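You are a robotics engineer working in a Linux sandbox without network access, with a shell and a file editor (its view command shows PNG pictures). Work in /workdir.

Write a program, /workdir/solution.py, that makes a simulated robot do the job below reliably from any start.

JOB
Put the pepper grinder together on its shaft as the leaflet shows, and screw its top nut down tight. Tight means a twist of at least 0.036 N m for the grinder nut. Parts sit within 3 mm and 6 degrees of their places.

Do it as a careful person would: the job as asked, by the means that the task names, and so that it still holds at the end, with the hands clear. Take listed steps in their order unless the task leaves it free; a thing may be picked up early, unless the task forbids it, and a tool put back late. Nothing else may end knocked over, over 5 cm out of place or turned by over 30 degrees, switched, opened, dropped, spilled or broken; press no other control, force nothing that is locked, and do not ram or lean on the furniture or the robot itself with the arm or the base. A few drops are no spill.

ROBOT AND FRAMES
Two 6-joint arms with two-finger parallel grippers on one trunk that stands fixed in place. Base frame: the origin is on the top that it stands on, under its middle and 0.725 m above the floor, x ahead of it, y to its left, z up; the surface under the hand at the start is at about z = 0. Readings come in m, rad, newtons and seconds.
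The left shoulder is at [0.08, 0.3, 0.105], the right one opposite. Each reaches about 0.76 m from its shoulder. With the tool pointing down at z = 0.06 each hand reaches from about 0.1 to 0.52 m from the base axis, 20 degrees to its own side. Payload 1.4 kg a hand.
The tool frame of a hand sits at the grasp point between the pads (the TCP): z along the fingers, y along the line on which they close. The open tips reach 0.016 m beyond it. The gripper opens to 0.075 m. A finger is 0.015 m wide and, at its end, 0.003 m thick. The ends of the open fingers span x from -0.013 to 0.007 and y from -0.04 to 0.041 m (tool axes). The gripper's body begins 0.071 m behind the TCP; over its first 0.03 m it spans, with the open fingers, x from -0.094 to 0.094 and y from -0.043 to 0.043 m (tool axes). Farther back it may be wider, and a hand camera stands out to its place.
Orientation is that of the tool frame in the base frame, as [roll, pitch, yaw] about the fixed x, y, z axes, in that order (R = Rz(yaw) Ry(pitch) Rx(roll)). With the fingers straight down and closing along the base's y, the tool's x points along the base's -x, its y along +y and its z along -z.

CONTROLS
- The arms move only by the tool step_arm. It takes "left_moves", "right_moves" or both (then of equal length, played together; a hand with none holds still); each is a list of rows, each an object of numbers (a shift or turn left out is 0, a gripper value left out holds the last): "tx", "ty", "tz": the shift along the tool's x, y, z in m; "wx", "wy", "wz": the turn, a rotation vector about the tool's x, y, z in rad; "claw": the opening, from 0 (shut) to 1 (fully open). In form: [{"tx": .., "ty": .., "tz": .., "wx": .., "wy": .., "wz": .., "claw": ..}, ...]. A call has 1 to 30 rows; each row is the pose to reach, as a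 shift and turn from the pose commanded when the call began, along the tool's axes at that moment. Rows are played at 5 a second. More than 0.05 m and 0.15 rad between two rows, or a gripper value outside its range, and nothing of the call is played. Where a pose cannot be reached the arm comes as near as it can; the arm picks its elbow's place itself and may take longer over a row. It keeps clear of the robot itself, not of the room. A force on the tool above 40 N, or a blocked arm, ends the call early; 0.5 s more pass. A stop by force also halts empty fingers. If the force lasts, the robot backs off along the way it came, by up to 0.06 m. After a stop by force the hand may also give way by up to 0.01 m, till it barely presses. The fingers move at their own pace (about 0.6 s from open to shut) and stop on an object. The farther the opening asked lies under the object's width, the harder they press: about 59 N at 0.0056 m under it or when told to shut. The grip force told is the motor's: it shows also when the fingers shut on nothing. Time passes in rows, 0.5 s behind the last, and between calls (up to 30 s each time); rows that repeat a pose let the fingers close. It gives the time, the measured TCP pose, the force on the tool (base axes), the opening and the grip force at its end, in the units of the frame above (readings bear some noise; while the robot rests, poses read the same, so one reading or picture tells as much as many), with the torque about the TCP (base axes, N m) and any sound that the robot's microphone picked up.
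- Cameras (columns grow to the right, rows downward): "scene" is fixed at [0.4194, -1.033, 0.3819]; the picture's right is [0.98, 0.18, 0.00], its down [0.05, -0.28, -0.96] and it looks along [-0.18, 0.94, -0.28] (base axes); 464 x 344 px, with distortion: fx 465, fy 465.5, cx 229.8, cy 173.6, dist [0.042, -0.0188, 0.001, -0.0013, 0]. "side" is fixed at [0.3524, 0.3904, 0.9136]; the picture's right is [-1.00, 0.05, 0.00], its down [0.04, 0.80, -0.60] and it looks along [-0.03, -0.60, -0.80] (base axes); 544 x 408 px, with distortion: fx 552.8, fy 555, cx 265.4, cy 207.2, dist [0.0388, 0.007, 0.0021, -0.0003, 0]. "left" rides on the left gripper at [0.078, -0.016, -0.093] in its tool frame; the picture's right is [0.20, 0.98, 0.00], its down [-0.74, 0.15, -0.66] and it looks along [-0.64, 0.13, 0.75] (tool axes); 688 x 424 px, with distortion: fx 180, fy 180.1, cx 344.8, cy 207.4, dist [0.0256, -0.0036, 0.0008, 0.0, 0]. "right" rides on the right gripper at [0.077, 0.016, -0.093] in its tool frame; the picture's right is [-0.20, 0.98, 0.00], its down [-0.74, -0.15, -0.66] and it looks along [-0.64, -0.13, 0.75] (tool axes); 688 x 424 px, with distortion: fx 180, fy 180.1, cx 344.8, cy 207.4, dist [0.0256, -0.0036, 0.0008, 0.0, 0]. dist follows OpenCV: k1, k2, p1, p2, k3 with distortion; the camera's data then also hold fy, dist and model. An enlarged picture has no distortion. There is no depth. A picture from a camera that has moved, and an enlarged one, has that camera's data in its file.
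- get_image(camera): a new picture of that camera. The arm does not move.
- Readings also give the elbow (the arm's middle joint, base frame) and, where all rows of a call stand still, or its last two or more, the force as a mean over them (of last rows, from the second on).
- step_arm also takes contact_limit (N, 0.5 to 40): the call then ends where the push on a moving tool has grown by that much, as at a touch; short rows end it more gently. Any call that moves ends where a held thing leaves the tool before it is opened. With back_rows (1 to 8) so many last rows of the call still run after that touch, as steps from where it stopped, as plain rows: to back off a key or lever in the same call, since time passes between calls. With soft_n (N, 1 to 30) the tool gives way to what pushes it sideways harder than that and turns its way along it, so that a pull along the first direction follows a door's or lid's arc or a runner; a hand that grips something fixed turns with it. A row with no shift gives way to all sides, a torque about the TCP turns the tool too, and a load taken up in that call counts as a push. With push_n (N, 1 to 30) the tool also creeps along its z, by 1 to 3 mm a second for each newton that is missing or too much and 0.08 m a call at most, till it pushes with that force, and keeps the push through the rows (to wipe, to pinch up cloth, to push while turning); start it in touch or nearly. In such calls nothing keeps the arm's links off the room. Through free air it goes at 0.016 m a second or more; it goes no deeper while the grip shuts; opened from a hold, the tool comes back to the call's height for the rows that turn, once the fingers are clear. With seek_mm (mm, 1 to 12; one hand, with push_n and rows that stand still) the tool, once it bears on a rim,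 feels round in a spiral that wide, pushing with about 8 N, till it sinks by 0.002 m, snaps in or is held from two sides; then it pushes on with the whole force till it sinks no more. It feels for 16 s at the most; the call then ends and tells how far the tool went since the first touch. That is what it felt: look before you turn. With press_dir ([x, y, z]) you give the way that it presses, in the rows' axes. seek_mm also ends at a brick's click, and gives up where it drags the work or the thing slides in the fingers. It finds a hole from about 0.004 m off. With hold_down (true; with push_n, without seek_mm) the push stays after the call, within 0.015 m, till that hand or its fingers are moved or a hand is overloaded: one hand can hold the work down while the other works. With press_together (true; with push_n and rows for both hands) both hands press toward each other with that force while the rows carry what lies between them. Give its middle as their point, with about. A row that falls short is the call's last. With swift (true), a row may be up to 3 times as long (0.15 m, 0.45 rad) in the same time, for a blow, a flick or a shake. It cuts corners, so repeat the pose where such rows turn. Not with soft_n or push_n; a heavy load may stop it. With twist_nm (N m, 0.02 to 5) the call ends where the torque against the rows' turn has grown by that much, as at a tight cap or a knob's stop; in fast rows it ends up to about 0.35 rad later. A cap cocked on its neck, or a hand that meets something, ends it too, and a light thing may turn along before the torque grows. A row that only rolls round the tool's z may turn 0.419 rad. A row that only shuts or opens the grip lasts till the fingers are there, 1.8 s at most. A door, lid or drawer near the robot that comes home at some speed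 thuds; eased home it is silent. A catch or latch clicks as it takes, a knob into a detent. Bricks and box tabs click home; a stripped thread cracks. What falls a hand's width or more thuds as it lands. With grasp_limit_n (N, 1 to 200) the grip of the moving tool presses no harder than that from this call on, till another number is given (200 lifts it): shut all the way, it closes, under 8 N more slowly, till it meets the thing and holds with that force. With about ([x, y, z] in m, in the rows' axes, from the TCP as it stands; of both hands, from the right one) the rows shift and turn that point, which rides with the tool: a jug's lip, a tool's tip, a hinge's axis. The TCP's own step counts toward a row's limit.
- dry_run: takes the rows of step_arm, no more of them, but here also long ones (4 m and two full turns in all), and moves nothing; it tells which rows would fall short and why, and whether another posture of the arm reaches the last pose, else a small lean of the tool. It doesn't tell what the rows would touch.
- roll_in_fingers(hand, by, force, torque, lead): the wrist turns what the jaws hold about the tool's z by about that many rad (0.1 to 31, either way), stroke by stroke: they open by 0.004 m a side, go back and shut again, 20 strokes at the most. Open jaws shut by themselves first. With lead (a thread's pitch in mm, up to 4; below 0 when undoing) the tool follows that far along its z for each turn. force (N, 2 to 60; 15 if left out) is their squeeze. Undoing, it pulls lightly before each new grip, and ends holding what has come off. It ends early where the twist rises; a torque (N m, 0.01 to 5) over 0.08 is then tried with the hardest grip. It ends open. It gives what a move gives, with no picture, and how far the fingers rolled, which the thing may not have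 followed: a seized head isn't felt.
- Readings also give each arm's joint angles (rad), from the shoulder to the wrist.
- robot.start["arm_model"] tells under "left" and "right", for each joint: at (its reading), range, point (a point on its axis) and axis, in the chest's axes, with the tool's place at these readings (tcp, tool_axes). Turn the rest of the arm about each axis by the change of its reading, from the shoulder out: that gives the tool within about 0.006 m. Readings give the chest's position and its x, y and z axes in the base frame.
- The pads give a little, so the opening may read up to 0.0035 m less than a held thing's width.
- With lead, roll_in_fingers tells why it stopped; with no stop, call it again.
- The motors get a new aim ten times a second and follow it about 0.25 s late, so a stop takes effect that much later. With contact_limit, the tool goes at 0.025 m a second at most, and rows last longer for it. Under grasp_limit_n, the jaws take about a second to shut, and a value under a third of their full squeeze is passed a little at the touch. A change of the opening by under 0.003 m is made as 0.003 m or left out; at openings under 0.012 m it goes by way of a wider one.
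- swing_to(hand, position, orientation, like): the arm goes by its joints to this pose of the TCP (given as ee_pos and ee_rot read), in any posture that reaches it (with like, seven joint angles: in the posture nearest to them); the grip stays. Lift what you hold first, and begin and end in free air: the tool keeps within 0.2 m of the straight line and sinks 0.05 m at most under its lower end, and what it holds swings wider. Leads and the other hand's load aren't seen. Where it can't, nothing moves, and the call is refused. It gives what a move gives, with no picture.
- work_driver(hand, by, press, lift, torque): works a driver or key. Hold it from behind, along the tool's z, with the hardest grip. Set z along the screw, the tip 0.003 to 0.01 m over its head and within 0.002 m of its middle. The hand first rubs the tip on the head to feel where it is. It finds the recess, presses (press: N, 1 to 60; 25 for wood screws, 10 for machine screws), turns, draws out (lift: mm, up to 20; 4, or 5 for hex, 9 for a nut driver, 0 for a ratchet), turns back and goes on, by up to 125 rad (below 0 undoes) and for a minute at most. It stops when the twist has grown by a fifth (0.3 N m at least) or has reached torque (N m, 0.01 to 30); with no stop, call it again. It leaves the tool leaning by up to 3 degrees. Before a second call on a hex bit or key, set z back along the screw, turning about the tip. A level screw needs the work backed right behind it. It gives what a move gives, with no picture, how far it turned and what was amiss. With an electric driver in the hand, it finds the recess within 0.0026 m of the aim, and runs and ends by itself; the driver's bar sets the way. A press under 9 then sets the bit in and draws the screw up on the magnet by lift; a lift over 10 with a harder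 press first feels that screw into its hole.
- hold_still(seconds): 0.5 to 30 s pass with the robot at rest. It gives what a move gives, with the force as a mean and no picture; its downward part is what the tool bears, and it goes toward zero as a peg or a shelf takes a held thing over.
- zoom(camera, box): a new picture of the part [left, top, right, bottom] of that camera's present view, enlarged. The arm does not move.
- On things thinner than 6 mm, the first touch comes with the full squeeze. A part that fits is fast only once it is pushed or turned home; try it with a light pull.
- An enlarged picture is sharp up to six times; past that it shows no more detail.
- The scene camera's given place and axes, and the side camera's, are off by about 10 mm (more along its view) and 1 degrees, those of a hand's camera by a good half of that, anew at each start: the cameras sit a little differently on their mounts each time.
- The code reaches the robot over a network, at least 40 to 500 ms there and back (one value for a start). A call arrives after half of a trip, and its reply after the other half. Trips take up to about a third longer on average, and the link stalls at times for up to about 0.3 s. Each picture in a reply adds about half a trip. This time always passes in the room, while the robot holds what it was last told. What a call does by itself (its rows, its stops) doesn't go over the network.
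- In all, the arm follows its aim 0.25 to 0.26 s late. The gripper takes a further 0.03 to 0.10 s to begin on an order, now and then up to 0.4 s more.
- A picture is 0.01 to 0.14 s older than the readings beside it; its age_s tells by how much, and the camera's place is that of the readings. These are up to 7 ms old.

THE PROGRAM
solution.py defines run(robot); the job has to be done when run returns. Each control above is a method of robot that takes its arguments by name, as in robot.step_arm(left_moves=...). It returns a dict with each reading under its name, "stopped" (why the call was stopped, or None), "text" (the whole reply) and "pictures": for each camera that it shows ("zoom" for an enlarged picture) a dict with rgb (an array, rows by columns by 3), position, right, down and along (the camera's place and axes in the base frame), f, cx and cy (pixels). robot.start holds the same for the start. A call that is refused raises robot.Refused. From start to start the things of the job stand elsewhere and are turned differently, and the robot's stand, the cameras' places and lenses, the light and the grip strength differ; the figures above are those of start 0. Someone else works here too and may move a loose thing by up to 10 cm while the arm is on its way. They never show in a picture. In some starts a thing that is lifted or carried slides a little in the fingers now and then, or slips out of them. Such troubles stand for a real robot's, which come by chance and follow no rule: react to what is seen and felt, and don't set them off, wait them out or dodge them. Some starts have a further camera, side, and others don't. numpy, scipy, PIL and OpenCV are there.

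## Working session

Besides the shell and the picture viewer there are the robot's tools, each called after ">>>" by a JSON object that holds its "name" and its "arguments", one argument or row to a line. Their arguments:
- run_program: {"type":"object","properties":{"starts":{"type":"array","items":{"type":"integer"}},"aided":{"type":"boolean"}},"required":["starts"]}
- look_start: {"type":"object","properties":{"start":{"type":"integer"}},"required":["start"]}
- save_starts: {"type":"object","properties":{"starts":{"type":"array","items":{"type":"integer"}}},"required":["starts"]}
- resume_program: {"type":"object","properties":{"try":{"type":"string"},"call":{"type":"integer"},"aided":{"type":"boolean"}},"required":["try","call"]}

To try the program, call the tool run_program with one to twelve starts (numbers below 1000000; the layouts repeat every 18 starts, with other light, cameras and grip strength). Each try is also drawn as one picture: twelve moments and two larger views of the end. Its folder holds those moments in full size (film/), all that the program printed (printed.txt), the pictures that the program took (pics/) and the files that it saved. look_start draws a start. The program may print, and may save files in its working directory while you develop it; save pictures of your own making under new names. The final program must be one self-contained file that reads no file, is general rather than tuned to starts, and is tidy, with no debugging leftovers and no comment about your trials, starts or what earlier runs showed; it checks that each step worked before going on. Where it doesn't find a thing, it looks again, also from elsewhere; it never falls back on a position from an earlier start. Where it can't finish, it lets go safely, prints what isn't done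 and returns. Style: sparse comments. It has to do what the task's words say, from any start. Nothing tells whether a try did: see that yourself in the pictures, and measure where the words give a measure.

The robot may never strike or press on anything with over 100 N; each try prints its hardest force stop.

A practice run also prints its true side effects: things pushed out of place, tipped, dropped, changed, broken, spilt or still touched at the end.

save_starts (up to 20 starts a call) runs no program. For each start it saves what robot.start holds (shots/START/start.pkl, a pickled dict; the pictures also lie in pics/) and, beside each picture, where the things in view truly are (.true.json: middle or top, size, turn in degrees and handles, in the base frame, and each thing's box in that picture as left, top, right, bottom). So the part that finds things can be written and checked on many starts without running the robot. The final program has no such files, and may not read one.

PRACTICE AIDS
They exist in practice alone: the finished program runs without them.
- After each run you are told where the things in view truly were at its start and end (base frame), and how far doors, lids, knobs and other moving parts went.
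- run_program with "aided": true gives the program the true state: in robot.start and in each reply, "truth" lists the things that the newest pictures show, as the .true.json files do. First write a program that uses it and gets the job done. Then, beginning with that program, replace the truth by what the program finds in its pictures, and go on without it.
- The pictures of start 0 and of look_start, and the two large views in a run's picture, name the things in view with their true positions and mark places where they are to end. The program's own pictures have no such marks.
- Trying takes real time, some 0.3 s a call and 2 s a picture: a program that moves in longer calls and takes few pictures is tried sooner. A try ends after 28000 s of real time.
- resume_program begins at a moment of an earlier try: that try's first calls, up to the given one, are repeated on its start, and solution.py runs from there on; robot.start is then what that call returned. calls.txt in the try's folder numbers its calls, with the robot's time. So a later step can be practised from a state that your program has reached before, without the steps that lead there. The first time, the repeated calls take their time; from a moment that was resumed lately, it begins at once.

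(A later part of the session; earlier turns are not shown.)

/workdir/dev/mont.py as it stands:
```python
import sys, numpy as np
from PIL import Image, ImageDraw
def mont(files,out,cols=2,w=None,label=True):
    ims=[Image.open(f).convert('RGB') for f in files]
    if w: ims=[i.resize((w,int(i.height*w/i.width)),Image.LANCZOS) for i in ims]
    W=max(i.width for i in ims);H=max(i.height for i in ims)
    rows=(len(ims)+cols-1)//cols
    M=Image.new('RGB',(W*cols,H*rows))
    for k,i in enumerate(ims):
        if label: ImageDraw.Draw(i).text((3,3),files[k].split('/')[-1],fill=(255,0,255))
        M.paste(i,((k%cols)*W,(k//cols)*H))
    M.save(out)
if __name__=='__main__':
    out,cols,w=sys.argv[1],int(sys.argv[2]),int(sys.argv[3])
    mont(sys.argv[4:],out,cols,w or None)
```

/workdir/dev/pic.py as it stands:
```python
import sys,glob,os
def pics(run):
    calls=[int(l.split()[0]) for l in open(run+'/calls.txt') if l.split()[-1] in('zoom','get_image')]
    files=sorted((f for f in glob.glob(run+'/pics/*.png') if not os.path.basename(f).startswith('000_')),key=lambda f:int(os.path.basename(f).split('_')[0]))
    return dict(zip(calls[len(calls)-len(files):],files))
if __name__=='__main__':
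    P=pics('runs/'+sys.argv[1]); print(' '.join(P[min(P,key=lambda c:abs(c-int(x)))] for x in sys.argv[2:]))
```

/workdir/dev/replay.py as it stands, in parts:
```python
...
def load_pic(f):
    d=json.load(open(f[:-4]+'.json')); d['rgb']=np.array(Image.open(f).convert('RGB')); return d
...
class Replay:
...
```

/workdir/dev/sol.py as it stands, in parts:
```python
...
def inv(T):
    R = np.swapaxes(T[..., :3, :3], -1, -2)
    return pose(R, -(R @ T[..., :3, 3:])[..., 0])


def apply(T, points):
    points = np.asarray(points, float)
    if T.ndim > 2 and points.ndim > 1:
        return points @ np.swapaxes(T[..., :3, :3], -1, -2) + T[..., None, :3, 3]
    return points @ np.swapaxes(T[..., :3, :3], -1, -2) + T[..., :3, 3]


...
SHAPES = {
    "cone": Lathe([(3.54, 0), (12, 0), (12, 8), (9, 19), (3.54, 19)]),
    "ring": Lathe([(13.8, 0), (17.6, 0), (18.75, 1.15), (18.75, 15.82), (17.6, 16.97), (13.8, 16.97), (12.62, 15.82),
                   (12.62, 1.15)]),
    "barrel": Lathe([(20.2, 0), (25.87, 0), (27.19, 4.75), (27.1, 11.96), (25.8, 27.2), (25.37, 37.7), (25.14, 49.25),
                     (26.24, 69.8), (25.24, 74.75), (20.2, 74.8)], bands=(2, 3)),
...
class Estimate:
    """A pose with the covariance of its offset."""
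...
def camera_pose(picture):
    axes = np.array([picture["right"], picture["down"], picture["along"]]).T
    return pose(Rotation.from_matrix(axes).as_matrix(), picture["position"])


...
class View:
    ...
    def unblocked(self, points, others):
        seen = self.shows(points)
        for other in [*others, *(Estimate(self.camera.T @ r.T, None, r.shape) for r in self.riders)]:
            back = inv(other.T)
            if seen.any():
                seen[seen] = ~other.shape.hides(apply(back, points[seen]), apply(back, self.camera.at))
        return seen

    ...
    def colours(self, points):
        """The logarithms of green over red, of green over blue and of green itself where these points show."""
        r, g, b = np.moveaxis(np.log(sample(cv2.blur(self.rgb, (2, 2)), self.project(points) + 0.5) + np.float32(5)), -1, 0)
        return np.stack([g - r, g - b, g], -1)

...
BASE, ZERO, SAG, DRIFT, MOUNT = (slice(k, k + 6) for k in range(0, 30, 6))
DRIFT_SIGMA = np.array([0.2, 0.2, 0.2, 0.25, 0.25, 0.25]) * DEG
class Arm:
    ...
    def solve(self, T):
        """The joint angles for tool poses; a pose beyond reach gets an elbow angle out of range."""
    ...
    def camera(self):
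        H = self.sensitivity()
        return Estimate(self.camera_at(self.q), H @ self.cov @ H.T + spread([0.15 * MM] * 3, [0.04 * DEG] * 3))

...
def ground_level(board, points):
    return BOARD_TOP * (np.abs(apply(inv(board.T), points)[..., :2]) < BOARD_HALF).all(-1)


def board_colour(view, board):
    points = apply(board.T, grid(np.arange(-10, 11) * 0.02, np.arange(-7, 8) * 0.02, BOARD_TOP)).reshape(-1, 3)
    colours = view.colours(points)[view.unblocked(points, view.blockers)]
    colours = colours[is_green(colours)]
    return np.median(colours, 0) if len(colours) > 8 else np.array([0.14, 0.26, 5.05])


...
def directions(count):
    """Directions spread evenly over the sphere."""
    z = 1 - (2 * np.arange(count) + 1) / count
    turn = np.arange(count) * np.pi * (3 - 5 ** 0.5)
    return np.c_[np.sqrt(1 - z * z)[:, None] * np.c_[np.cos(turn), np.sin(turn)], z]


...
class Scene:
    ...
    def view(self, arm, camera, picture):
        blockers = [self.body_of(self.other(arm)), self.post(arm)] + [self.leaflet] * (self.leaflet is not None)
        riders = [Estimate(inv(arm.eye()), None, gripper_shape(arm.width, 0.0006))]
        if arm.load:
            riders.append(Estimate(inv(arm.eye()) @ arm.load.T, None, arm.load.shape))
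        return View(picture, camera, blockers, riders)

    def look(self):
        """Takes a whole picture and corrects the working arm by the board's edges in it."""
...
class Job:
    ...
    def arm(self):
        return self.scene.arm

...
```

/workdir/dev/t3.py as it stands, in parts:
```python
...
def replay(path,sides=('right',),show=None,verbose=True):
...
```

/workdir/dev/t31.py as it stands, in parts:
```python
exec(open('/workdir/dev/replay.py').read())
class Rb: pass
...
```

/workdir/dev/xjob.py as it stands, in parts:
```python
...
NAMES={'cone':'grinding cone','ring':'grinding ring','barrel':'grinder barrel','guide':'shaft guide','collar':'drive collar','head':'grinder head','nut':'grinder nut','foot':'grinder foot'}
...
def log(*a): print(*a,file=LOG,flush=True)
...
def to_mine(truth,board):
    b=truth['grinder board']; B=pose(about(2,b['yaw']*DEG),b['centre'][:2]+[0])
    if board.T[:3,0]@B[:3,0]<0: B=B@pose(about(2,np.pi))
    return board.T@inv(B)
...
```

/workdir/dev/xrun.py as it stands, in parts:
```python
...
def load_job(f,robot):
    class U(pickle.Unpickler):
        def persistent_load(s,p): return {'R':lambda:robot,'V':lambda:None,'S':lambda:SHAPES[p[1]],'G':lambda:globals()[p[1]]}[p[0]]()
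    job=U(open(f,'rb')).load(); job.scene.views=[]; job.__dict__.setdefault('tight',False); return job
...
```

```bash
cd /workdir && for s in 211 212 204 201 206 207 210 202; do echo "== $s"; grep -n "FELT\|twist_nm': 0.07" runs/029_start$s/log.txt | cut -c1-130; grep "measure nut" runs/029_start$s/log.txt | tail -1 | cut -c1-170; tail -1 runs/029_start$s/log.txt; done
```

```text
== 211
249: 775   turn {'twist_nm': 0.03} rows 22 hand 105 FELT pinch moved [-0.3 -0.2 -0.2]
253: 784   turn {'twist_nm': 0.07} rows 12 hand 27  pinch moved [ 0.1  0.5 -0.2]
258: 794   turn {'twist_nm': 0.07} rows 12 hand 3 FELT pinch moved [1.4 1.4 0.5]
261: 800   turn {'twist_nm': 0.07} rows 12 hand 2 FELT pinch moved [0.6 1.1 0.4]
 809   measure nut above -0.2 beside 0.1 aslant 0.1 [0.72, 0.72] | truth [0.455, 0.071, 0.147] y120.0 t0 foot [0.455, 0.071, 0.08] y-21.0 t0
 811 end real 2217 cpu 167
== 212
247: 754   turn {'twist_nm': 0.03} rows 19 hand 2 FELT pinch moved [-0.4  0.9 -0.4]
251: 763   turn {'twist_nm': 0.07} rows 12 hand 3 FELT pinch moved [-2.2  1.7  0.7]
254: 769   turn {'twist_nm': 0.07} rows 12 hand 4 FELT pinch moved [-0.4  0.9  1. ]
 778   measure nut above -0.3 beside 0.6 aslant 0.7 [0.72, 0.71] | truth [0.35, 0.076, 0.147] y85.0 t0 foot [0.35, 0.076, 0.08] y-6.0 t0
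 780 end real 2024 cpu 174
== 204
196: 592   turn {'twist_nm': 0.03} rows 20 hand 26 FELT pinch moved [-0.3  1.  -0.3]
200: 600   turn {'twist_nm': 0.07} rows 12 hand 27  pinch moved [ 1.7 -0.1 -0.3]
205: 610   turn {'twist_nm': 0.07} rows 12 hand 3 FELT pinch moved [1.6 1.6 0.4]
208: 616   turn {'twist_nm': 0.07} rows 12 hand 2 FELT pinch moved [ 0.8 -0.2  0.7]
 625   measure nut above -0.7 beside 0.6 aslant 0.1 [0.73, 0.73] | truth [0.457, 0.069, 0.147] y-36.0 t0 foot [0.457, 0.069, 0.08] y-15.0 t0
 627 end real 1636 cpu 100
== 201
195: 577   turn {'twist_nm': 0.03} rows 26 hand 96 FELT pinch moved [-0.9  3.4 -0.5]
199: 585   turn {'twist_nm': 0.07} rows 12 hand 27  pinch moved [ 0.8 -0.4 -0.6]
204: 594   turn {'twist_nm': 0.07} rows 12 hand 11 FELT pinch moved [0.  0.4 0. ]
207: 601   turn {'twist_nm': 0.07} rows 12 hand 1 FELT pinch moved [-0.2  0.5  0.1]
 610   measure nut above -0.0 beside 0.8 aslant 0.4 [0.69, 0.69] | truth [0.337, -0.081, 0.147] y-27.0 t0 foot [0.337, -0.081, 0.08] y-78.0 t0
 612 end real 1959 cpu 133
== 206
198: 606   turn {'twist_nm': 0.03} rows 23 hand 104 FELT pinch moved [ 0.8  1.5 -0.4]
202: 613   turn {'twist_nm': 0.07} rows 12 hand 13 FELT pinch moved [-0.3  0.6  0.2]
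205: 618   turn {'twist_nm': 0.07} rows 12 hand 4 FELT pinch moved [0.1 0.5 0.4]
 627   measure nut above -0.1 beside 0.4 aslant 0.0 [0.67, 0.67] | truth [0.299, -0.119, 0.147] y19.0 t0 foot [0.299, -0.119, 0.08] y-63.0 t0
 629 end real 1959 cpu 141
== 207
210: 585   turn {'twist_nm': 0.03} rows 22 hand 59 FELT pinch moved [ 0.7  0.9 -0.6]
214: 593   turn {'twist_nm': 0.07} rows 12 hand 12 FELT pinch moved [0.4 0.5 0. ]
217: 598   turn {'twist_nm': 0.07} rows 12 hand 1 FELT pinch moved [0.4 0.4 0.5]
 607   measure nut above -0.0 beside 0.6 aslant 0.4 [0.7, 0.7] | truth [0.405, -0.232, 0.147] y19.0 t0 foot [0.405, -0.232, 0.08] y-50.0 t0
 609 end real 1725 cpu 116
== 210
179: 557   turn {'twist_nm': 0.03} rows 25 hand 70 FELT pinch moved [-0.5  2.7  0.1]
183: 565   turn {'twist_nm': 0.07} rows 12 hand 9 FELT pinch moved [-0.7  1.3  0.1]
186: 571   turn {'twist_nm': 0.07} rows 12 hand 1 FELT pinch moved [-0.2  0.6  0.4]
 580   measure nut above -0.3 beside 0.9 aslant 0.5 [0.65, 0.64] | truth [0.369, -0.119, 0.147] y22.0 t0 foot [0.369, -0.119, 0.08] y-64.0 t0
 582 end real 1776 cpu 110
== 202
190: 589   turn {'twist_nm': 0.03} rows 24 hand 12 FELT pinch moved [-0.2  0.8  0.1]
194: 597   turn {'twist_nm': 0.07} rows 12 hand 7 FELT pinch moved [-0.3  0.7  0.3]
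197: 602   turn {'twist_nm': 0.07} rows 12 hand 13 FELT pinch moved [-0.1  0.2  0.1]
 611   measure nut above -0.1 beside 0.7 aslant 0.3 [0.61, 0.61] | truth [0.374, -0.12, 0.147] y-144.0 t0 foot [0.374, -0.12, 0.08] y-50.0 t0
 613 end real 1807 cpu 132
```

```bash
cd /workdir && sed -n 1,30p runs/029_start212/log.txt | grep -v "==" | cut -c1-200; sed -n 140,160p runs/029_start212/log.txt | cut -c1-200; cat dev/src/g1_find.py
```

```text
   4   look 0.76/159 [ 4.52 10.69 -3.84 -0.91 -1.8  -0.55]
   6   look 0.77/158 [ 0.1  -1.41 -0.1  -0.2  -0.33 -0.54]
  12   look 0.81/191 [ 0.53 -1.54 -0.22 -0.44  0.26 -0.39]
  20   found foot [349.98  72.23  80.  ] tilt 0 err [-0.61 -1.52 -0.  ] | truth [0.35, 0.07, 0.08] y0.0 t0 share 0.71
  27   found guide [363.36 -27.48  19.95] tilt 0 err [-0.06 -0.21 -0.05] | truth [0.363, -0.031, 0.02] y50.0 t0 share 0.78
  35   found head [268.84  62.48  27.4 ] tilt 0 err [ 0.26 -0.41 -0.6 ] | truth [0.268, 0.059, 0.028] y-17.0 t0 share 0.71
  42   found barrel [177.51 158.65  49.4 ] tilt 0 err [-0.24 -0.4  -0.6 ] | truth [0.177, 0.155, 0.05] y-76.0 t0 share 0.76
  49   found ring [426.32 186.68  20.48] tilt 0 err [ 0.53  0.06 -0.52] | truth [0.425, 0.183, 0.021] y-5.0 t0 share 0.65
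  57   found cone [219.22 -14.59  21.5 ] tilt 0 err [-0.22  0.43 -0.5 ] | truth [0.219, -0.019, 0.022] y98.0 t0 share 0.67
  64   found collar [244.68 225.7    7.86] tilt 90 err [-0.19 -4.23 -0.14] | truth [0.244, 0.226, 0.008] y0.0 t90 share 0.54
  71   nothing for nut [149.92 259.1    8.2 ] truth at [598.38 -52.68   9.  ]
  78   found nut [219.32 -15.6   20.2 ] tilt 180 err [-379.06   37.08   11.2 ] | truth [0.598, -0.056, 0.009] y-101.0 t180 share 0.57
  78   grip right lean 45
  84   track cone 0.74 moved [ 0.3 -0.4 -0.1] err [ 0.1  0.  -0.6]
  86   track cone 0.63 moved [-1.1  0.8 -0.3] err [-1.   0.8 -0.9]
  88   closed 22.7 33 N
  90    load 0.70/1 d[-0.3 -0.3  0.1] 0.2deg
  90   mount score 0.72 lean 45 slide 12
  96   watch [  0.3  -3.5 143.1] true [  0.  -3. 142.] tilt [-0.  1.] 1 load 0.56/27 d[-0.3 -0.1  0.3] 0.3deg foot 0.74/528 0.51/70 d[0.5 0.6] cam[-0.8 -0.3  1.6]
 104   watch [  1.   -0.2 124.3] true [  1.   0. 124.] tilt [-0.4  0.2] 0 load 0.53/27 d[-0.2  0.   0.2] 0.2deg foot 0.75/566 0.61/120 d[-0.3 -0. ] cam[ 0.2 -0.1 -0.2]
 443 == step nut right  missing ['nut'] clock 556 real 887 cpu 112
 447 == step nut right  missing ['nut'] clock 561 real 890 cpu 112
 461   nothing for nut [344.9  246.76   8.2 ] truth at [598.38 -52.68   9.  ]
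 467   nothing for nut [149.91 256.1    8.2 ] truth at [598.38 -52.68   9.  ]
 470   nothing for nut [395.89 243.67   8.2 ] truth at [598.38 -52.68   9.  ]
 477   found nut [598.13 -52.66   8.2 ] tilt 180 err [-0.25  0.02 -0.8 ] | truth [0.598, -0.056, 0.009] y-101.0 t180 share 0.74
 477 == step nut right  missing [] clock 605 real 948 cpu 131
 477   grip right lean -135
 482   track nut 0.69 moved [-0.4 -0.4 -0.1] err [-0.7 -0.4 -0.9]
 484   track nut 0.62 moved [ 1.1  1.1 -0.4] err [ 0.4  0.8 -1.3]
 488   closed 16.9 33 N
 490    load 0.69/1 d[ 0.8 -1.5 -1.6] 1.3deg
 490 == step nut right load missing [] clock 624 real 966 cpu 134
 490   mount score 0.00 lean -133 slide 0
 490   rest (array([270.39, -46.11,  22.21]), array([ 0.8 , -0.46, -0.38]))
 496    load 0.66/1 d[ 0. -0. -0.] 0.2deg
 501   exact off [ 0.1 -1.2 -0.1] [-0.2 -0.1 -0. ] lift -125.5 F [-1.7, 1.0, 3.9]
 504 == step nut right  missing ['nut'] clock 646 real 1009 cpu 136
 516   found nut [266.42 -44.93  20.9 ] tilt 90 err [ 0.03  0.17 -0.1 ] | truth [0.266, -0.049, 0.021] y61.0 t90 share 0.51
 516 == step nut right  missing [] clock 663 real 1031 cpu 142
 516   grip right lean 67


# Colours (see View.colours) relative to the board's, and how much they vary.
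TINTS = dict(
    board=((0, 0, 0), (0.04, 0.05, 0.17)), table=((-0.43, 0.3, -0.2), (0.045, 0.14, 0.2)),
    cone=((-0.15, -0.2, 0.32), (0.04, 0.05, 0.14)), ring=((-0.13, -0.15, -1.7), (0.1, 0.2, 0.4)),
    barrel=((-0.64, 0.6, -1.1), (0.08, 0.25, 0.25)), guide=((-0.69, 0.9, -0.14), (0.07, 0.35, 0.14)),
    collar=((-0.31, 1.3, -0.44), (0.06, 0.4, 0.2)), head=((-0.6, 0.25, -0.9), (0.09, 0.2, 0.2)),
    nut=((-0.17, -0.17, -0.1), (0.05, 0.08, 0.25)), foot=((-0.17, -0.19, -0.05), (0.04, 0.05, 0.2)))


def ground_level(board, points):
    return BOARD_TOP * (np.abs(apply(inv(board.T), points)[..., :2]) < BOARD_HALF).all(-1)


def board_colour(view, board):
    points = apply(board.T, grid(np.arange(-10, 11) * 0.02, np.arange(-7, 8) * 0.02, BOARD_TOP)).reshape(-1, 3)
    colours = view.colours(points)[view.unblocked(points, view.blockers)]
    colours = colours[is_green(colours)]
    return np.median(colours, 0) if len(colours) > 8 else np.array([0.14, 0.26, 5.05])


def likeness(view, board, name, points):
    """How likely the colour at each point is that of this part, and not that of the board or the table."""
    colours = view.colours(points) - board_colour(view, board)
    odds = [(1 + (((colours - usual) / vary) ** 2).sum(-1) / 6) ** -4.5 for usual, vary in
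            (TINTS[name], TINTS["board"], TINTS["table"])]
    return odds[0] / (sum(odds) + 0.02)


def spots(views, board, name, known):
    """The places where these views show a patch of the part's colour and size, the clearest first."""
    cell, shape = 0.003, DISC if name == "foot" else SHAPES[name]
    points = apply(board.T, grid(np.arange(-170, 170) * cell, np.arange(-150, 150) * cell))
    height = min(shape.radius, shape.height / 2)
    points[..., 2] = ground_level(board, points) + height
    total, weights = np.zeros(points.shape[:2]), np.full(points.shape[:2], 0.05)
    for view in views:
        sight = view.camera.at - points
        behind = (points - sight * height / sight[..., 2:] * (name == "cone"))[::2, ::2]
        seen = view.unblocked(behind.reshape(-1, 3), [*view.blockers, *known]).reshape(behind.shape[:2])
        weight = np.kron(seen, np.ones((2, 2))) * sight[..., 2] / np.linalg.norm(sight, axis=2) ** 3 / 11
        total += weight * likeness(view, board, name, points)
        weights += weight
    size = 0.7 * shape.radius / cell
    inner, outer = (ndimage.gaussian_filter(total / weights, k * size) for k in (0.7, 2))
    blobs = inner - outer
    peaks = (blobs == ndimage.maximum_filter(blobs, 11)) & (blobs > 0.04)
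    return points[peaks][np.argsort(-blobs[peaks])]


def directions(count):
    """Directions spread evenly over the sphere."""
    z = 1 - (2 * np.arange(count) + 1) / count
    turn = np.arange(count) * np.pi * (3 - 5 ** 0.5)
    return np.c_[np.sqrt(1 - z * z)[:, None] * np.c_[np.cos(turn), np.sin(turn)], z]


RESTS = np.array([UP, -UP] + [heading(a) for a in np.arange(24) * 15 * DEG])
ALIKE_ENDS = ("ring", "collar")


def depth_of(shape, axis):
    """How far a part with this axis reaches below its middle."""
    return (np.stack([np.hypot(axis[..., 0], axis[..., 1]), -axis[..., 2]], -1) @ shape.profile.T).max(-1)


def rest_of(board, part):
    """The pose near this one in which the part stands or lies flat, or None."""
    R = about(2, np.arctan2(board.T[1, 0], board.T[0, 0]))
    for axis in (UP, -UP, heading(np.arctan2(part.axis[1], part.axis[0]))):
        for level in (BOARD_TOP, 0):
            height = level + depth_of(part.shape, axis)
            if angle(axis, part.axis) < 9 * DEG and abs(part.at[2] - height) < 0.0045:
                return pose(R @ level_frame(axis @ R), [*part.at[:2], height])
    return None


def recognise(views, board, name, point, others):
    """The part near this point, in the pose that these close views bear out best, and how well they do."""
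    shape, cameras = SHAPES[name], [view.camera for view in views]
    small = [view.reduced(min(1, 28 / (shape.bound * view.scale(point)))) for view in views]
    level, doubt = ground_level(board, point), 0.006 + 0.3 * shape.bound
    steps = [np.arange(-reach, reach, shape.bound / 12) for reach in (2.5 * doubt, 2.5 * doubt, BOARD_TOP)]
    shifts = np.stack(np.meshgrid(*steps), -1).reshape(-1, 3)
    moves = [np.round(view.project(point + shifts) - view.project(point)).astype(int) for view in small]
    odds = np.float32(-0.008 * ((shifts / [doubt, doubt, 0.006]) ** 2).sum(1))
    guesses = []
    for k, axis in enumerate(np.r_[RESTS, directions(200)]):
        if axis[2] < -1e-6 and name in ALIKE_ENDS:
            continue
        part = Estimate(pose(level_frame(axis), [*point[:2], level + depth_of(shape, axis)]), None, shape)
        score = odds + 0.03 * (k < len(RESTS)) + (k == 0)
        for view, move in zip(small, moves):
            reach = np.abs(move).max()
            matches = cv2.dilate(view.matches(*view.outline(part, others, 2.5)[1:], reach), np.ones((3, 3)))
            score += matches[move[:, 1] + reach, move[:, 0] + reach] / len(views)
        guesses.append((score.max(), shifted(part.T, shifts[score.argmax()])))
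    tried, rated = [], []
    for _, T in sorted(guesses, key=lambda guess: -guess[0]):
        if len(rated) < 8 and all(angle(T[:3, 2], axis) > 20 * DEG for axis in tried):
            tried.append(T[:3, 2])
            part = Estimate(T, None, shape)
            for these, reaches in ((small, (4, 3, 2, 2)), (views, (6, 4, 3, 2, 2))):
                part.cov = spread(0.004, 0.004, 0.004, [6 * DEG] * 3)
                for view, camera in zip(these, cameras):
                    view.camera = camera.copy(spread([MM] * 3, [0] * 3))
                fit(these, [part], reaches, others)
            shares, counts = np.array([support(view, part, others) for view in views]).T
            rated.append((shares @ counts / (counts.sum() + 5) - 0.04 * (rest_of(board, part) is None), part))
    for view, camera in zip(views, cameras):
        view.camera = camera
    return max(rated, key=lambda pair: pair[0])[::-1]
```

View /workdir/runs/029_start212/film.png

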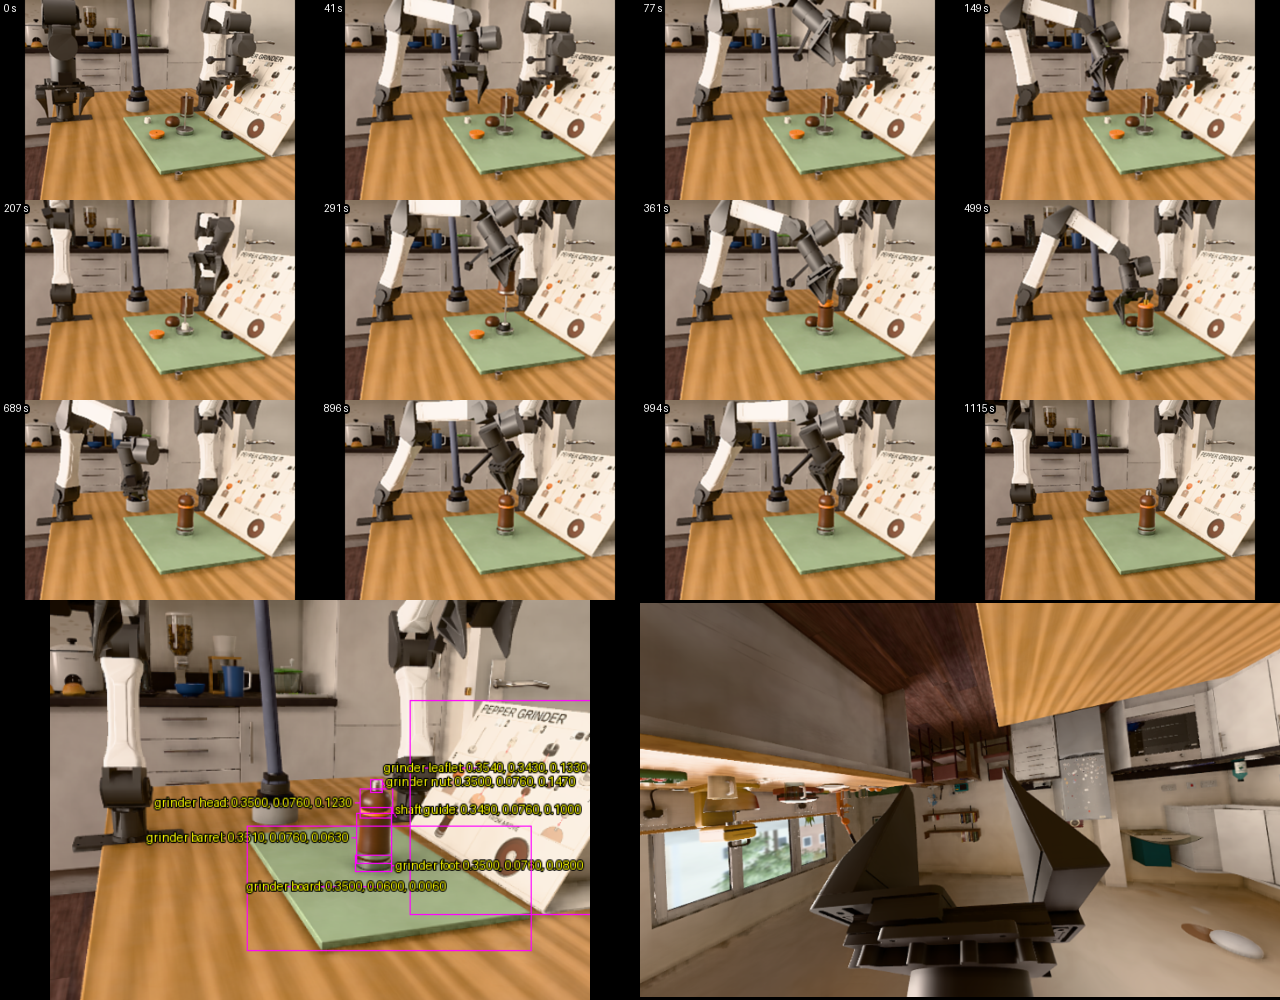

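```bash
cd /workdir && sed -n 76,95p runs/029_start211/log.txt | cut -c1-200; python dev/pic.py 029_start211 4 6 8 10 12 14 24 26 28 30 32; sed -n 20,34p runs/029_start211/calls.txt | cut -c1-100;  sed -n 255,296p runs/029_start211/calls.txt | cut -c1-60 | tr '\n' ';'
```

```text
 258   watch [ 0.3  0.2 19.1] true [ 1.  0. 20.] tilt [ 0.3 -0.3] 0 load 0.80/1 d[ 0.  0. -0.] 0.0deg foot 0.76/448 0.73/193 d[0.3 0.2] cam[-0.2 -0.2  0. ]
 263   probe off [ 0.  -0.4  0.6] [0. 0. 0.] lift 13.0 F [-0.8, -1.1, 1.0]
 269   watch [ 0.3 -0.9  1.6] true [ 1. -1.  2.] tilt [ 0.4 -0.5] 1 load 0.78/1 d[ 0.  -0.   0.1] 0.2deg foot 0.76/459 0.78/329 d[0.1 0.4] cam[-0.1 -0.4 -0.3]
 276   probe off [-0.5 -0.4  0.3] [ 0.   0.1 -0. ] lift 0.3 F [2.4, -1.3, 0.6]
 283 == step barrel left  missing ['guide'] clock 382 real 599 cpu 69
 286    foot 0.76/404 0.75/294 d[ 0.4 -0.4] cam[-0.3  0.   0.5]
 286   measure barrel above 0.2 beside 0.1 aslant 0.4 [0.78, 0.26] | truth [0.45, 0.07, 0.064] y-176.0 t0 foot [0.45, 0.07, 0.08] y0.0 t0
 286 == step guide left  missing ['guide'] clock 382 real 602 cpu 69
 294   found guide [ 531.73 -104.28   14.31] tilt 25 err [ 0.8  -0.43 -0.69] | truth [0.537, -0.102, 0.015] y-146.0 t25 share 0.69
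 294 == step guide left  missing [] clock 393 real 618 cpu 76
 294   grip left lean 60
 300   track guide 0.71 moved [-0.4  0.7  0.7] err [0.4 0.3 0. ]
 302   track guide 0.60 moved [ 1.4  1.8 -0. ] err [1.7 2.1 0. ]
 307   closed 46.5 31 N
 309    load 0.64/27 d[-1.   0.1 -0.1] 0.2deg
 309 == step guide left load missing [] clock 416 real 646 cpu 82
 309   mount score 0.00 lean 60 slide 0
 309   rest (array([263.68, 145.89,  22.18]), array([0.13, 0.03, 0.99]))
 314    load 0.59/27 d[-0.2 -0.   0.3] 0.1deg
 322 == step guide left  missing ['guide'] clock 442 real 685 cpu 87
runs/029_start211/pics/005_right.png runs/029_start211/pics/008_right.png runs/029_start211/pics/010_right.png runs/029_start211/pics/013_right.png runs/029_start211/pics/015_right.png runs/029_start211/pics/018_right.png runs/029_start211/pics/029_right.png runs/029_start211/pics/033_right.png runs/029_start211/pics/036_right.png runs/029_start211/pics/038_right.png runs/029_start211/pics/041_right.png
20 35.1 s get_image
21 35.5 s zoom
22 39.8 s step_arm
23 39.9 s get_image
24 41.9 s step_arm
25 43.5 s step_arm
26 43.7 s get_image
27 47.2 s step_arm
28 47.4 s get_image
29 50.1 s step_arm
30 50.3 s get_image
31 53.7 s step_arm
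32 53.9 s get_image
33 56.7 s step_arm
34 61.1 s step_arm
255 352.4 s step_arm;256 353.5 s step_arm;257 353.7 s zoom;258 354.1 s zoom;259 355.6 s step_arm;260 356.7 s step_arm;261 357.8 s step_arm;262 358.9 s step_arm;263 360.6 s step_arm;264 361.9 s step_arm;265 363.0 s step_arm;266 364.0 s step_arm;267 365.1 s step_arm;268 365.3 s zoom;269 365.7 s zoom;270 367.2 s step_arm;271 368.3 s step_arm;272 369.3 s step_arm;273 370.4 s step_arm;274 371.5 s step_arm;275 372.6 s step_arm;276 373.7 s step_arm;277 374.7 s step_arm;278 375.8 s step_arm;279 376.9 s step_arm;280 378.1 s step_arm;281 379.1 s step_arm;282 380.2 s step_arm;283 382.3 s step_arm;284 382.5 s get_image;285 382.8 s zoom;286 383.1 s zoom;287 387.0 s step_arm;288 388.4 s step_arm;289 388.6 s get_image;290 389.1 s zoom;291 391.0 s step_arm;292 392.7 s step_arm;293 392.9 s get_image;294 393.4 s zoom;295 399.8 s step_arm;296 401.8 s step_arm;
```

```bash
cd /workdir && python dev/mont.py /tmp/m.png 2 688 runs/029_start211/pics/{008,010,033,038}_right.png
```

```text
(no output)
```

View /tmp/m.png

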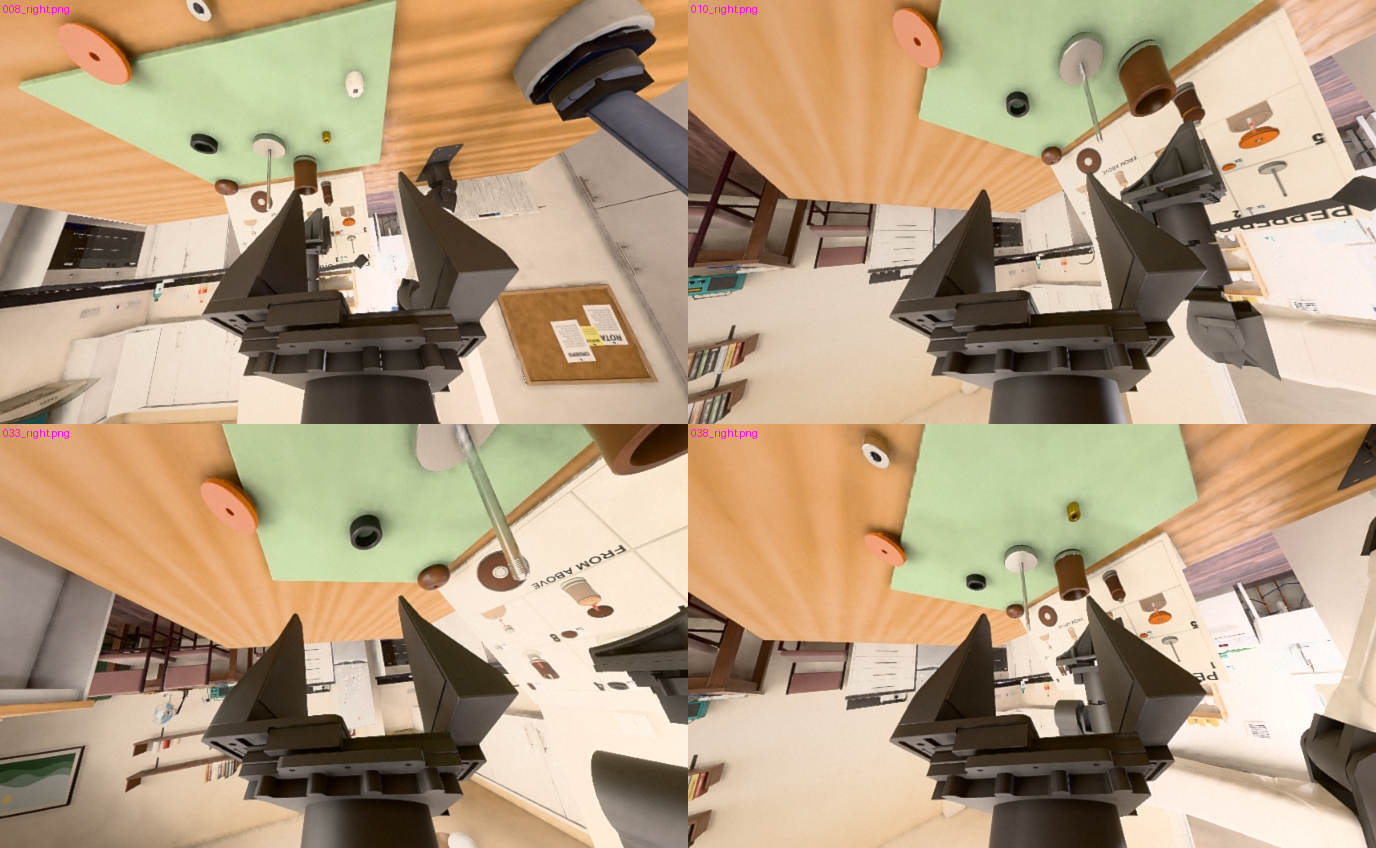

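```bash
cd /workdir && cat dev/ds.py; cat > dev/t40.py <<'E'
"""collect the first survey views of recent runs -> dev/surveys.pkl"""
exec(open('/workdir/dev/replay.py').read())
out=pickle.load(open('dev/surveys.pkl','rb')) if os.path.exists('dev/surveys.pkl') else {}
for d in sorted(glob.glob('runs/0[23]*_start*')):
    run=d[5:]
    if run<'028' or run in out or not glob.glob(d+'/state_*'): continue
    R=Replay(run); states=sorted(int(f[-8:-4]) for f in glob.glob(d+'/state_*.pkl'))
    job=R.job(states[0],'state'); s=job.scene; arm=s.arm; views=[]
    for c in sorted(R.P):
        if not 0<c<=states[0] or 'right' not in R.P[c]: continue
        arm.q=arm.solve(camera_pose(load_pic(R.P[c]))@inv(arm.mount)); s.robot.n=c-1
        arm.cov[DRIFT,DRIFT]+=np.diag(DRIFT_SIGMA**2)
        v=s.look(); views.append((R.P[c],v.camera.T,arm.q))
    truth=next(e['truth'] for e in R.events if 'truth' in e)
    P={n:apply(to_mine(truth,s.board),truth[NAMES[n]]['centre']) for n in SHAPES if NAMES[n] in truth}
    for l in open(d+'/log.txt'):
        w=l.replace('[',' ').replace(']',' ').split()
        if len(w)>3 and w[1]=='found' and (w[2],) not in P and abs(float(w[9]))<8: P[w[2],]=1; P[w[2]]=np.array(w[3:6],float)/1e3
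    out[run]=dict(state=states[0],views=views,P={k:v for k,v in P.items() if isinstance(k,str)}); print(run,len(views),flush=True)
pickle.dump(out,open('dev/surveys.pkl','wb'))
E
python dev/t40.py
```

```text
import sys,os; sys.path.insert(0,'dev')
src=open('dev/sol.py').read()+open('dev/xjob.py').read().replace("LOG=open('log.txt','w')","LOG=None")
exec(compile(src,'solx','exec'))
import dbg, glob
def sets(which=None):
    for f in sorted(glob.glob('runs/01[67]_start*/data.pkl'),key=lambda f:int(f.split('start')[1].split('/')[0])%18):
        i=int(f.split('start')[1].split('/')[0])
        if which and i not in which: continue
        D=pickle.load(open(f,'rb'))
        if 'close' not in D: continue
        D['B']=Estimate(D['board'],None,BOARD); D['P']={n:apply(D['M'],D['truth'][v]['centre']) for n,v in NAMES.items() if v in D['truth']}; D['i']=i
        yield D
028_start100 6
028_start101 6
028_start103 6
028_start104 6
028_start105 6
028_start107 6
028_start114 6
028_start96 6
029_start201 6
029_start202 6
029_start204 6
029_start206 6
029_start207 6
029_start210 6
029_start211 6
029_start212 6
```

```bash
cd /workdir && cat > dev/t41.py <<'E'
exec(open('/workdir/dev/replay.py').read())
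S=pickle.load(open('dev/surveys.pkl','rb'))
def cases():
    for run,D in S.items():
        job=load_job('runs/%s/state_%04d.pkl'%(run,D['state']),None); s=job.scene; views=[]
        for f,T,q in D['views']:
            s.arm.q=q; views.append(s.view(s.arm,Estimate(T),load_pic(f)))
        yield run[9:],s,views,D['P']
if __name__=='__main__':
  np.set_printoptions(precision=2,suppress=True)
  for run,s,views,P in cases():
    area=s.area(.1); area=area[ground_level(s.board,area)==0]*[1,1,0]; T=[];B=[]
    for v in views:
        b=board_colour(v,s.board); c=v.colours(area)[v.unblocked(area,v.blockers)]-b; B.append(b)
        if len(c)>8: T.append(np.median(c,0))
    line='%s board %s table %s'%(run,np.median(B,0),np.median(T,0))
    for n in ('guide','collar','head'):
        C=[np.median(v.colours(P[n]+directions(20)*SHAPES[n].radius*[.5,.5,.2]),0)-b for v,b in zip(views,B) if v.unblocked(P[n][None],v.blockers)[0]]
        line+=' %s %s'%(n,np.median(C,0) if C else '-')
    print(line,flush=True)
E
python dev/t41.py
```

```text
100 board [0.17 0.24 5.2 ] table [-0.41  0.22 -0.15] guide [-0.64  0.38 -0.23] collar [-0.32  1.52 -0.55] head [-0.5   0.07 -0.83]
101 board [0.12 0.33 4.9 ] table [-0.48  0.57 -0.37] guide [-0.73  1.86 -0.22] collar [-0.34  1.34 -0.3 ] head [-0.67  0.73 -0.92]
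103 board [0.08 0.28 5.19] table [-0.41  0.26 -0.24] guide [-0.54  0.12 -0.13] collar [-0.3   1.3  -0.46] head [-0.53  0.13 -0.82]
104 board [0.09 0.27 4.99] table [-0.43  0.27 -0.2 ] guide [-0.71  0.99 -0.18] collar [-0.43  1.39 -0.95] head [-0.64  0.35 -0.98]
105 board [0.21 0.19 5.12] table [-0.41  0.19 -0.18] guide [-0.7   0.66 -0.16] collar [-0.34  1.22 -0.55] head [-0.53  0.06 -0.92]
107 board [0.09 0.33 5.06] table [-0.42  0.28 -0.17] guide [-0.71  1.08 -0.14] collar [-0.42  1.04 -0.71] head [-0.59  0.31 -0.67]
114 board [0.1  0.25 5.43] table [-0.38  0.2  -0.2 ] guide [-0.49  0.19 -0.25] collar [-0.32  0.88 -0.67] head [-0.48  0.09 -0.78]
96 board [0.1  0.25 5.28] table [-0.4   0.21 -0.2 ] guide [-0.57  0.2  -0.25] collar [-0.31  0.92 -0.71] head [-0.47  0.05 -0.77]
201 board [0.11 0.25 5.04] table [-0.44  0.33 -0.35] guide [-0.71  1.   -0.16] collar [-0.32  1.39 -0.34] head [-0.6   0.28 -0.91]
202 board [0.11 0.29 5.09] table [-0.41  0.24 -0.16] guide [-0.63  0.32 -0.15] collar [-0.29  1.18 -0.42] head [-0.57  0.19 -0.99]
204 board [0.15 0.27 5.18] table [-0.41  0.22 -0.21] guide [-0.67  0.61 -0.15] collar [-0.31  0.85 -0.48] head [-0.52  0.14 -0.8 ]
206 board [0.19 0.22 4.9 ] table [-0.46  0.35 -0.31] guide [-0.74  1.75 -0.29] collar [-0.4   1.   -0.19] head [-0.64  0.32 -0.76]
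207 board [0.16 0.23 5.06] table [-0.41  0.21 -0.11] guide [-0.67  0.6  -0.16] collar [-0.39  1.12 -0.52] head [-0.54  0.09 -0.97]
210 board [0.15 0.23 5.16] table [-0.41  0.23 -0.2 ] guide [-0.66  0.48 -0.19] collar [-0.31  1.2  -0.36] head [-0.48  0.04 -0.88]
211 board [0.08 0.25 5.4 ] table [-0.38  0.16 -0.26] guide [-0.46  0.01 -0.3 ] collar [-0.27  1.02 -0.49] head [-0.45  0.03 -0.71]
212 board [0.09 0.31 5.13] table [-0.42  0.28 -0.22] guide [-0.67  0.62 -0.23] collar [-0.36  0.72 -0.71] head [-0.61  0.32 -0.83]
```

```bash
cd /workdir && sed -n 1,40p dev/t10.py; cat > /tmp/a5.py <<'E'
__name__='x'
exec(open('/workdir/dev/t41.py').read())
np.set_printoptions(precision=2,suppress=True)
for run,s,views,P in cases():
    B=[board_colour(v,s.board) for v in views]; line=run
    P['foot']=P['foot']*[1,1,0]+[0,0,.022]
    for n in ('cone','ring','barrel','nut','foot'):
        C=[np.median(v.colours(P[n]+directions(20)*SHAPES[n].radius*[.6,.6,.2]),0)-b for v,b in zip(views,B) if v.unblocked(P[n][None],v.blockers)[0]]
        line+=' %s %s'%(n,np.median(C,0) if C else '-')
    print(line,flush=True)
E
python /tmp/a5.py
```

```text
from ds import *
ims=[]
show=os.environ.get('SHOW')
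for D in sets([int(x) for x in sys.argv[1:]]):
    V=[unpack(v) for v in D['survey']]; t=time.time()
    for v in V: v.blockers[-1].T=D['leaflet']
    out=[]; known=[Estimate(D['leaflet'],None,LEAFLET)]
    for n in ('guide','barrel','head','foot','ring','cone','collar','nut'):
        if n not in D['P']: continue
        P=D['P'][n]
        S,sc=spots(V,D['B'],n,known); odd,blobs,w=spots.debug
        if not len(S): out.append(n[:3]+' none'); continue
        d=np.linalg.norm((S-P)[:,:2],axis=1); k=d.argmin(); out.append('%s %d:%.2f(%.2f)/%2.0f'%(n[:3],k,sc[k],np.r_[np.delete(sc,k),0].max(),d[k]*1e3))
        known.append(Estimate(pose(p=P),None,SHAPES[n]))
        if n==show:
            im=np.dstack([odd*255,odd*255,np.maximum(odd*255,(w<.2)*90)]).clip(0,255).astype(np.uint8)
            for k,p in enumerate(S):
                u=(apply(inv(D['board']),p)[:2]+[.54,.48])/.002; cv2.circle(im,tuple(u.astype(int)),8,(255,0,0),1)
            u=(apply(inv(D['board']),P)[:2]+[.54,.48])/.002; cv2.circle(im,tuple(u.astype(int)),14,(0,255,0),1)
            cv2.putText(im,str(D['i']),(4,14),0,.5,(255,0,255)); ims.append(im)
    print(D['i'],' '.join(out),'t %.1f'%(time.time()-t))
if ims: dbg.grid(ims[:6],3,'dev/m.png')
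100 cone [-0.15 -0.16  0.18] ring [-0.01 -0.01 -1.39] barrel [-0.59  0.75 -1.15] nut - foot [-0.16 -0.21  0.11]
101 cone [-0.17 -0.23  0.29] ring [-0.24  0.27 -1.92] barrel [-0.65  0.59 -0.65] nut [-0.17 -0.14 -0.33] foot [-0.25 -0.12 -0.52]
103 cone [-0.14 -0.2   0.29] ring [-0.15 -0.05 -1.58] barrel [-0.6   0.49 -1.  ] nut [-0.29  0.01 -0.35] foot [-0.18 -0.17  0.03]
104 cone [-0.15 -0.2   0.33] ring [-0.19 -0.15 -1.42] barrel [-0.67  0.64 -0.99] nut [-0.3   0.02 -0.42] foot [-0.18 -0.2  -0.01]
105 cone [-0.19 -0.16  0.06] ring [-0.08 -0.25 -1.11] barrel [-0.61  0.83 -1.33] nut [-0.19 -0.17 -0.26] foot [-0.17 -0.19 -0.08]
107 cone [-0.17 -0.22  0.37] ring [-0.41  0.34 -1.4 ] barrel [-0.63  0.74 -0.9 ] nut [-0.12 -0.17 -0.13] foot [-0.17 -0.2   0.04]
114 cone [-0.11 -0.21  0.05] ring [-0.17 -0.08 -1.47] barrel [-0.59  0.66 -1.05] nut [-0.15 -0.18 -0.06] foot [-0.1  -0.18  0.05]
96 cone [-0.14 -0.17  0.14] ring [-0.18 -0.08 -1.48] barrel [-0.59  0.61 -1.13] nut [-0.16 -0.18 -0.11] foot [-0.17 -0.16  0.02]
201 cone [-0.16 -0.2   0.35] ring [-0.18 -0.11 -1.66] barrel [-0.62  0.36 -1.11] nut [-0.16 -0.2  -0.02] foot [-0.18 -0.2   0.01]
202 cone [-0.16 -0.18  0.23] ring [-0.11 -0.13 -1.38] barrel [-0.66  0.97 -1.33] nut [-0.14 -0.18 -0.03] foot [-0.17 -0.19 -0.08]
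204 cone [-0.16 -0.19  0.23] ring [-0.11 -0.12 -1.49] barrel [-0.63  0.77 -1.13] nut [-0.19 -0.2   0.01] foot [-0.17 -0.2   0.12]
206 cone - ring [ 0.03  0.22 -1.9 ] barrel [-0.67  0.6  -0.89] nut [-0.19 -0.19 -0.05] foot [-0.19 -0.18  0.  ]
207 cone [-0.18 -0.15  0.04] ring [ 0.01 -0.18 -1.71] barrel [-0.63  1.03 -1.53] nut [-0.19 -0.18 -0.18] foot [-0.15 -0.2   0.08]
210 cone [-0.15 -0.19  0.31] ring [-0.07 -0.08 -1.29] barrel [-0.62  0.73 -1.28] nut [-0.17 -0.19 -0.03] foot [-0.17 -0.18 -0.06]
211 cone [-0.14 -0.14  0.04] ring [-0.09 -0.01 -1.37] barrel [-0.55  0.6  -1.23] nut [-0.27 -0.03 -0.4 ] foot [-0.15 -0.16 -0.06]
212 cone [-0.15 -0.2   0.27] ring [-0.22 -0.02 -1.24] barrel [-0.64  0.61 -0.89] nut [-0.33  0.13 -0.6 ] foot [-0.19 -0.17 -0.09]
```

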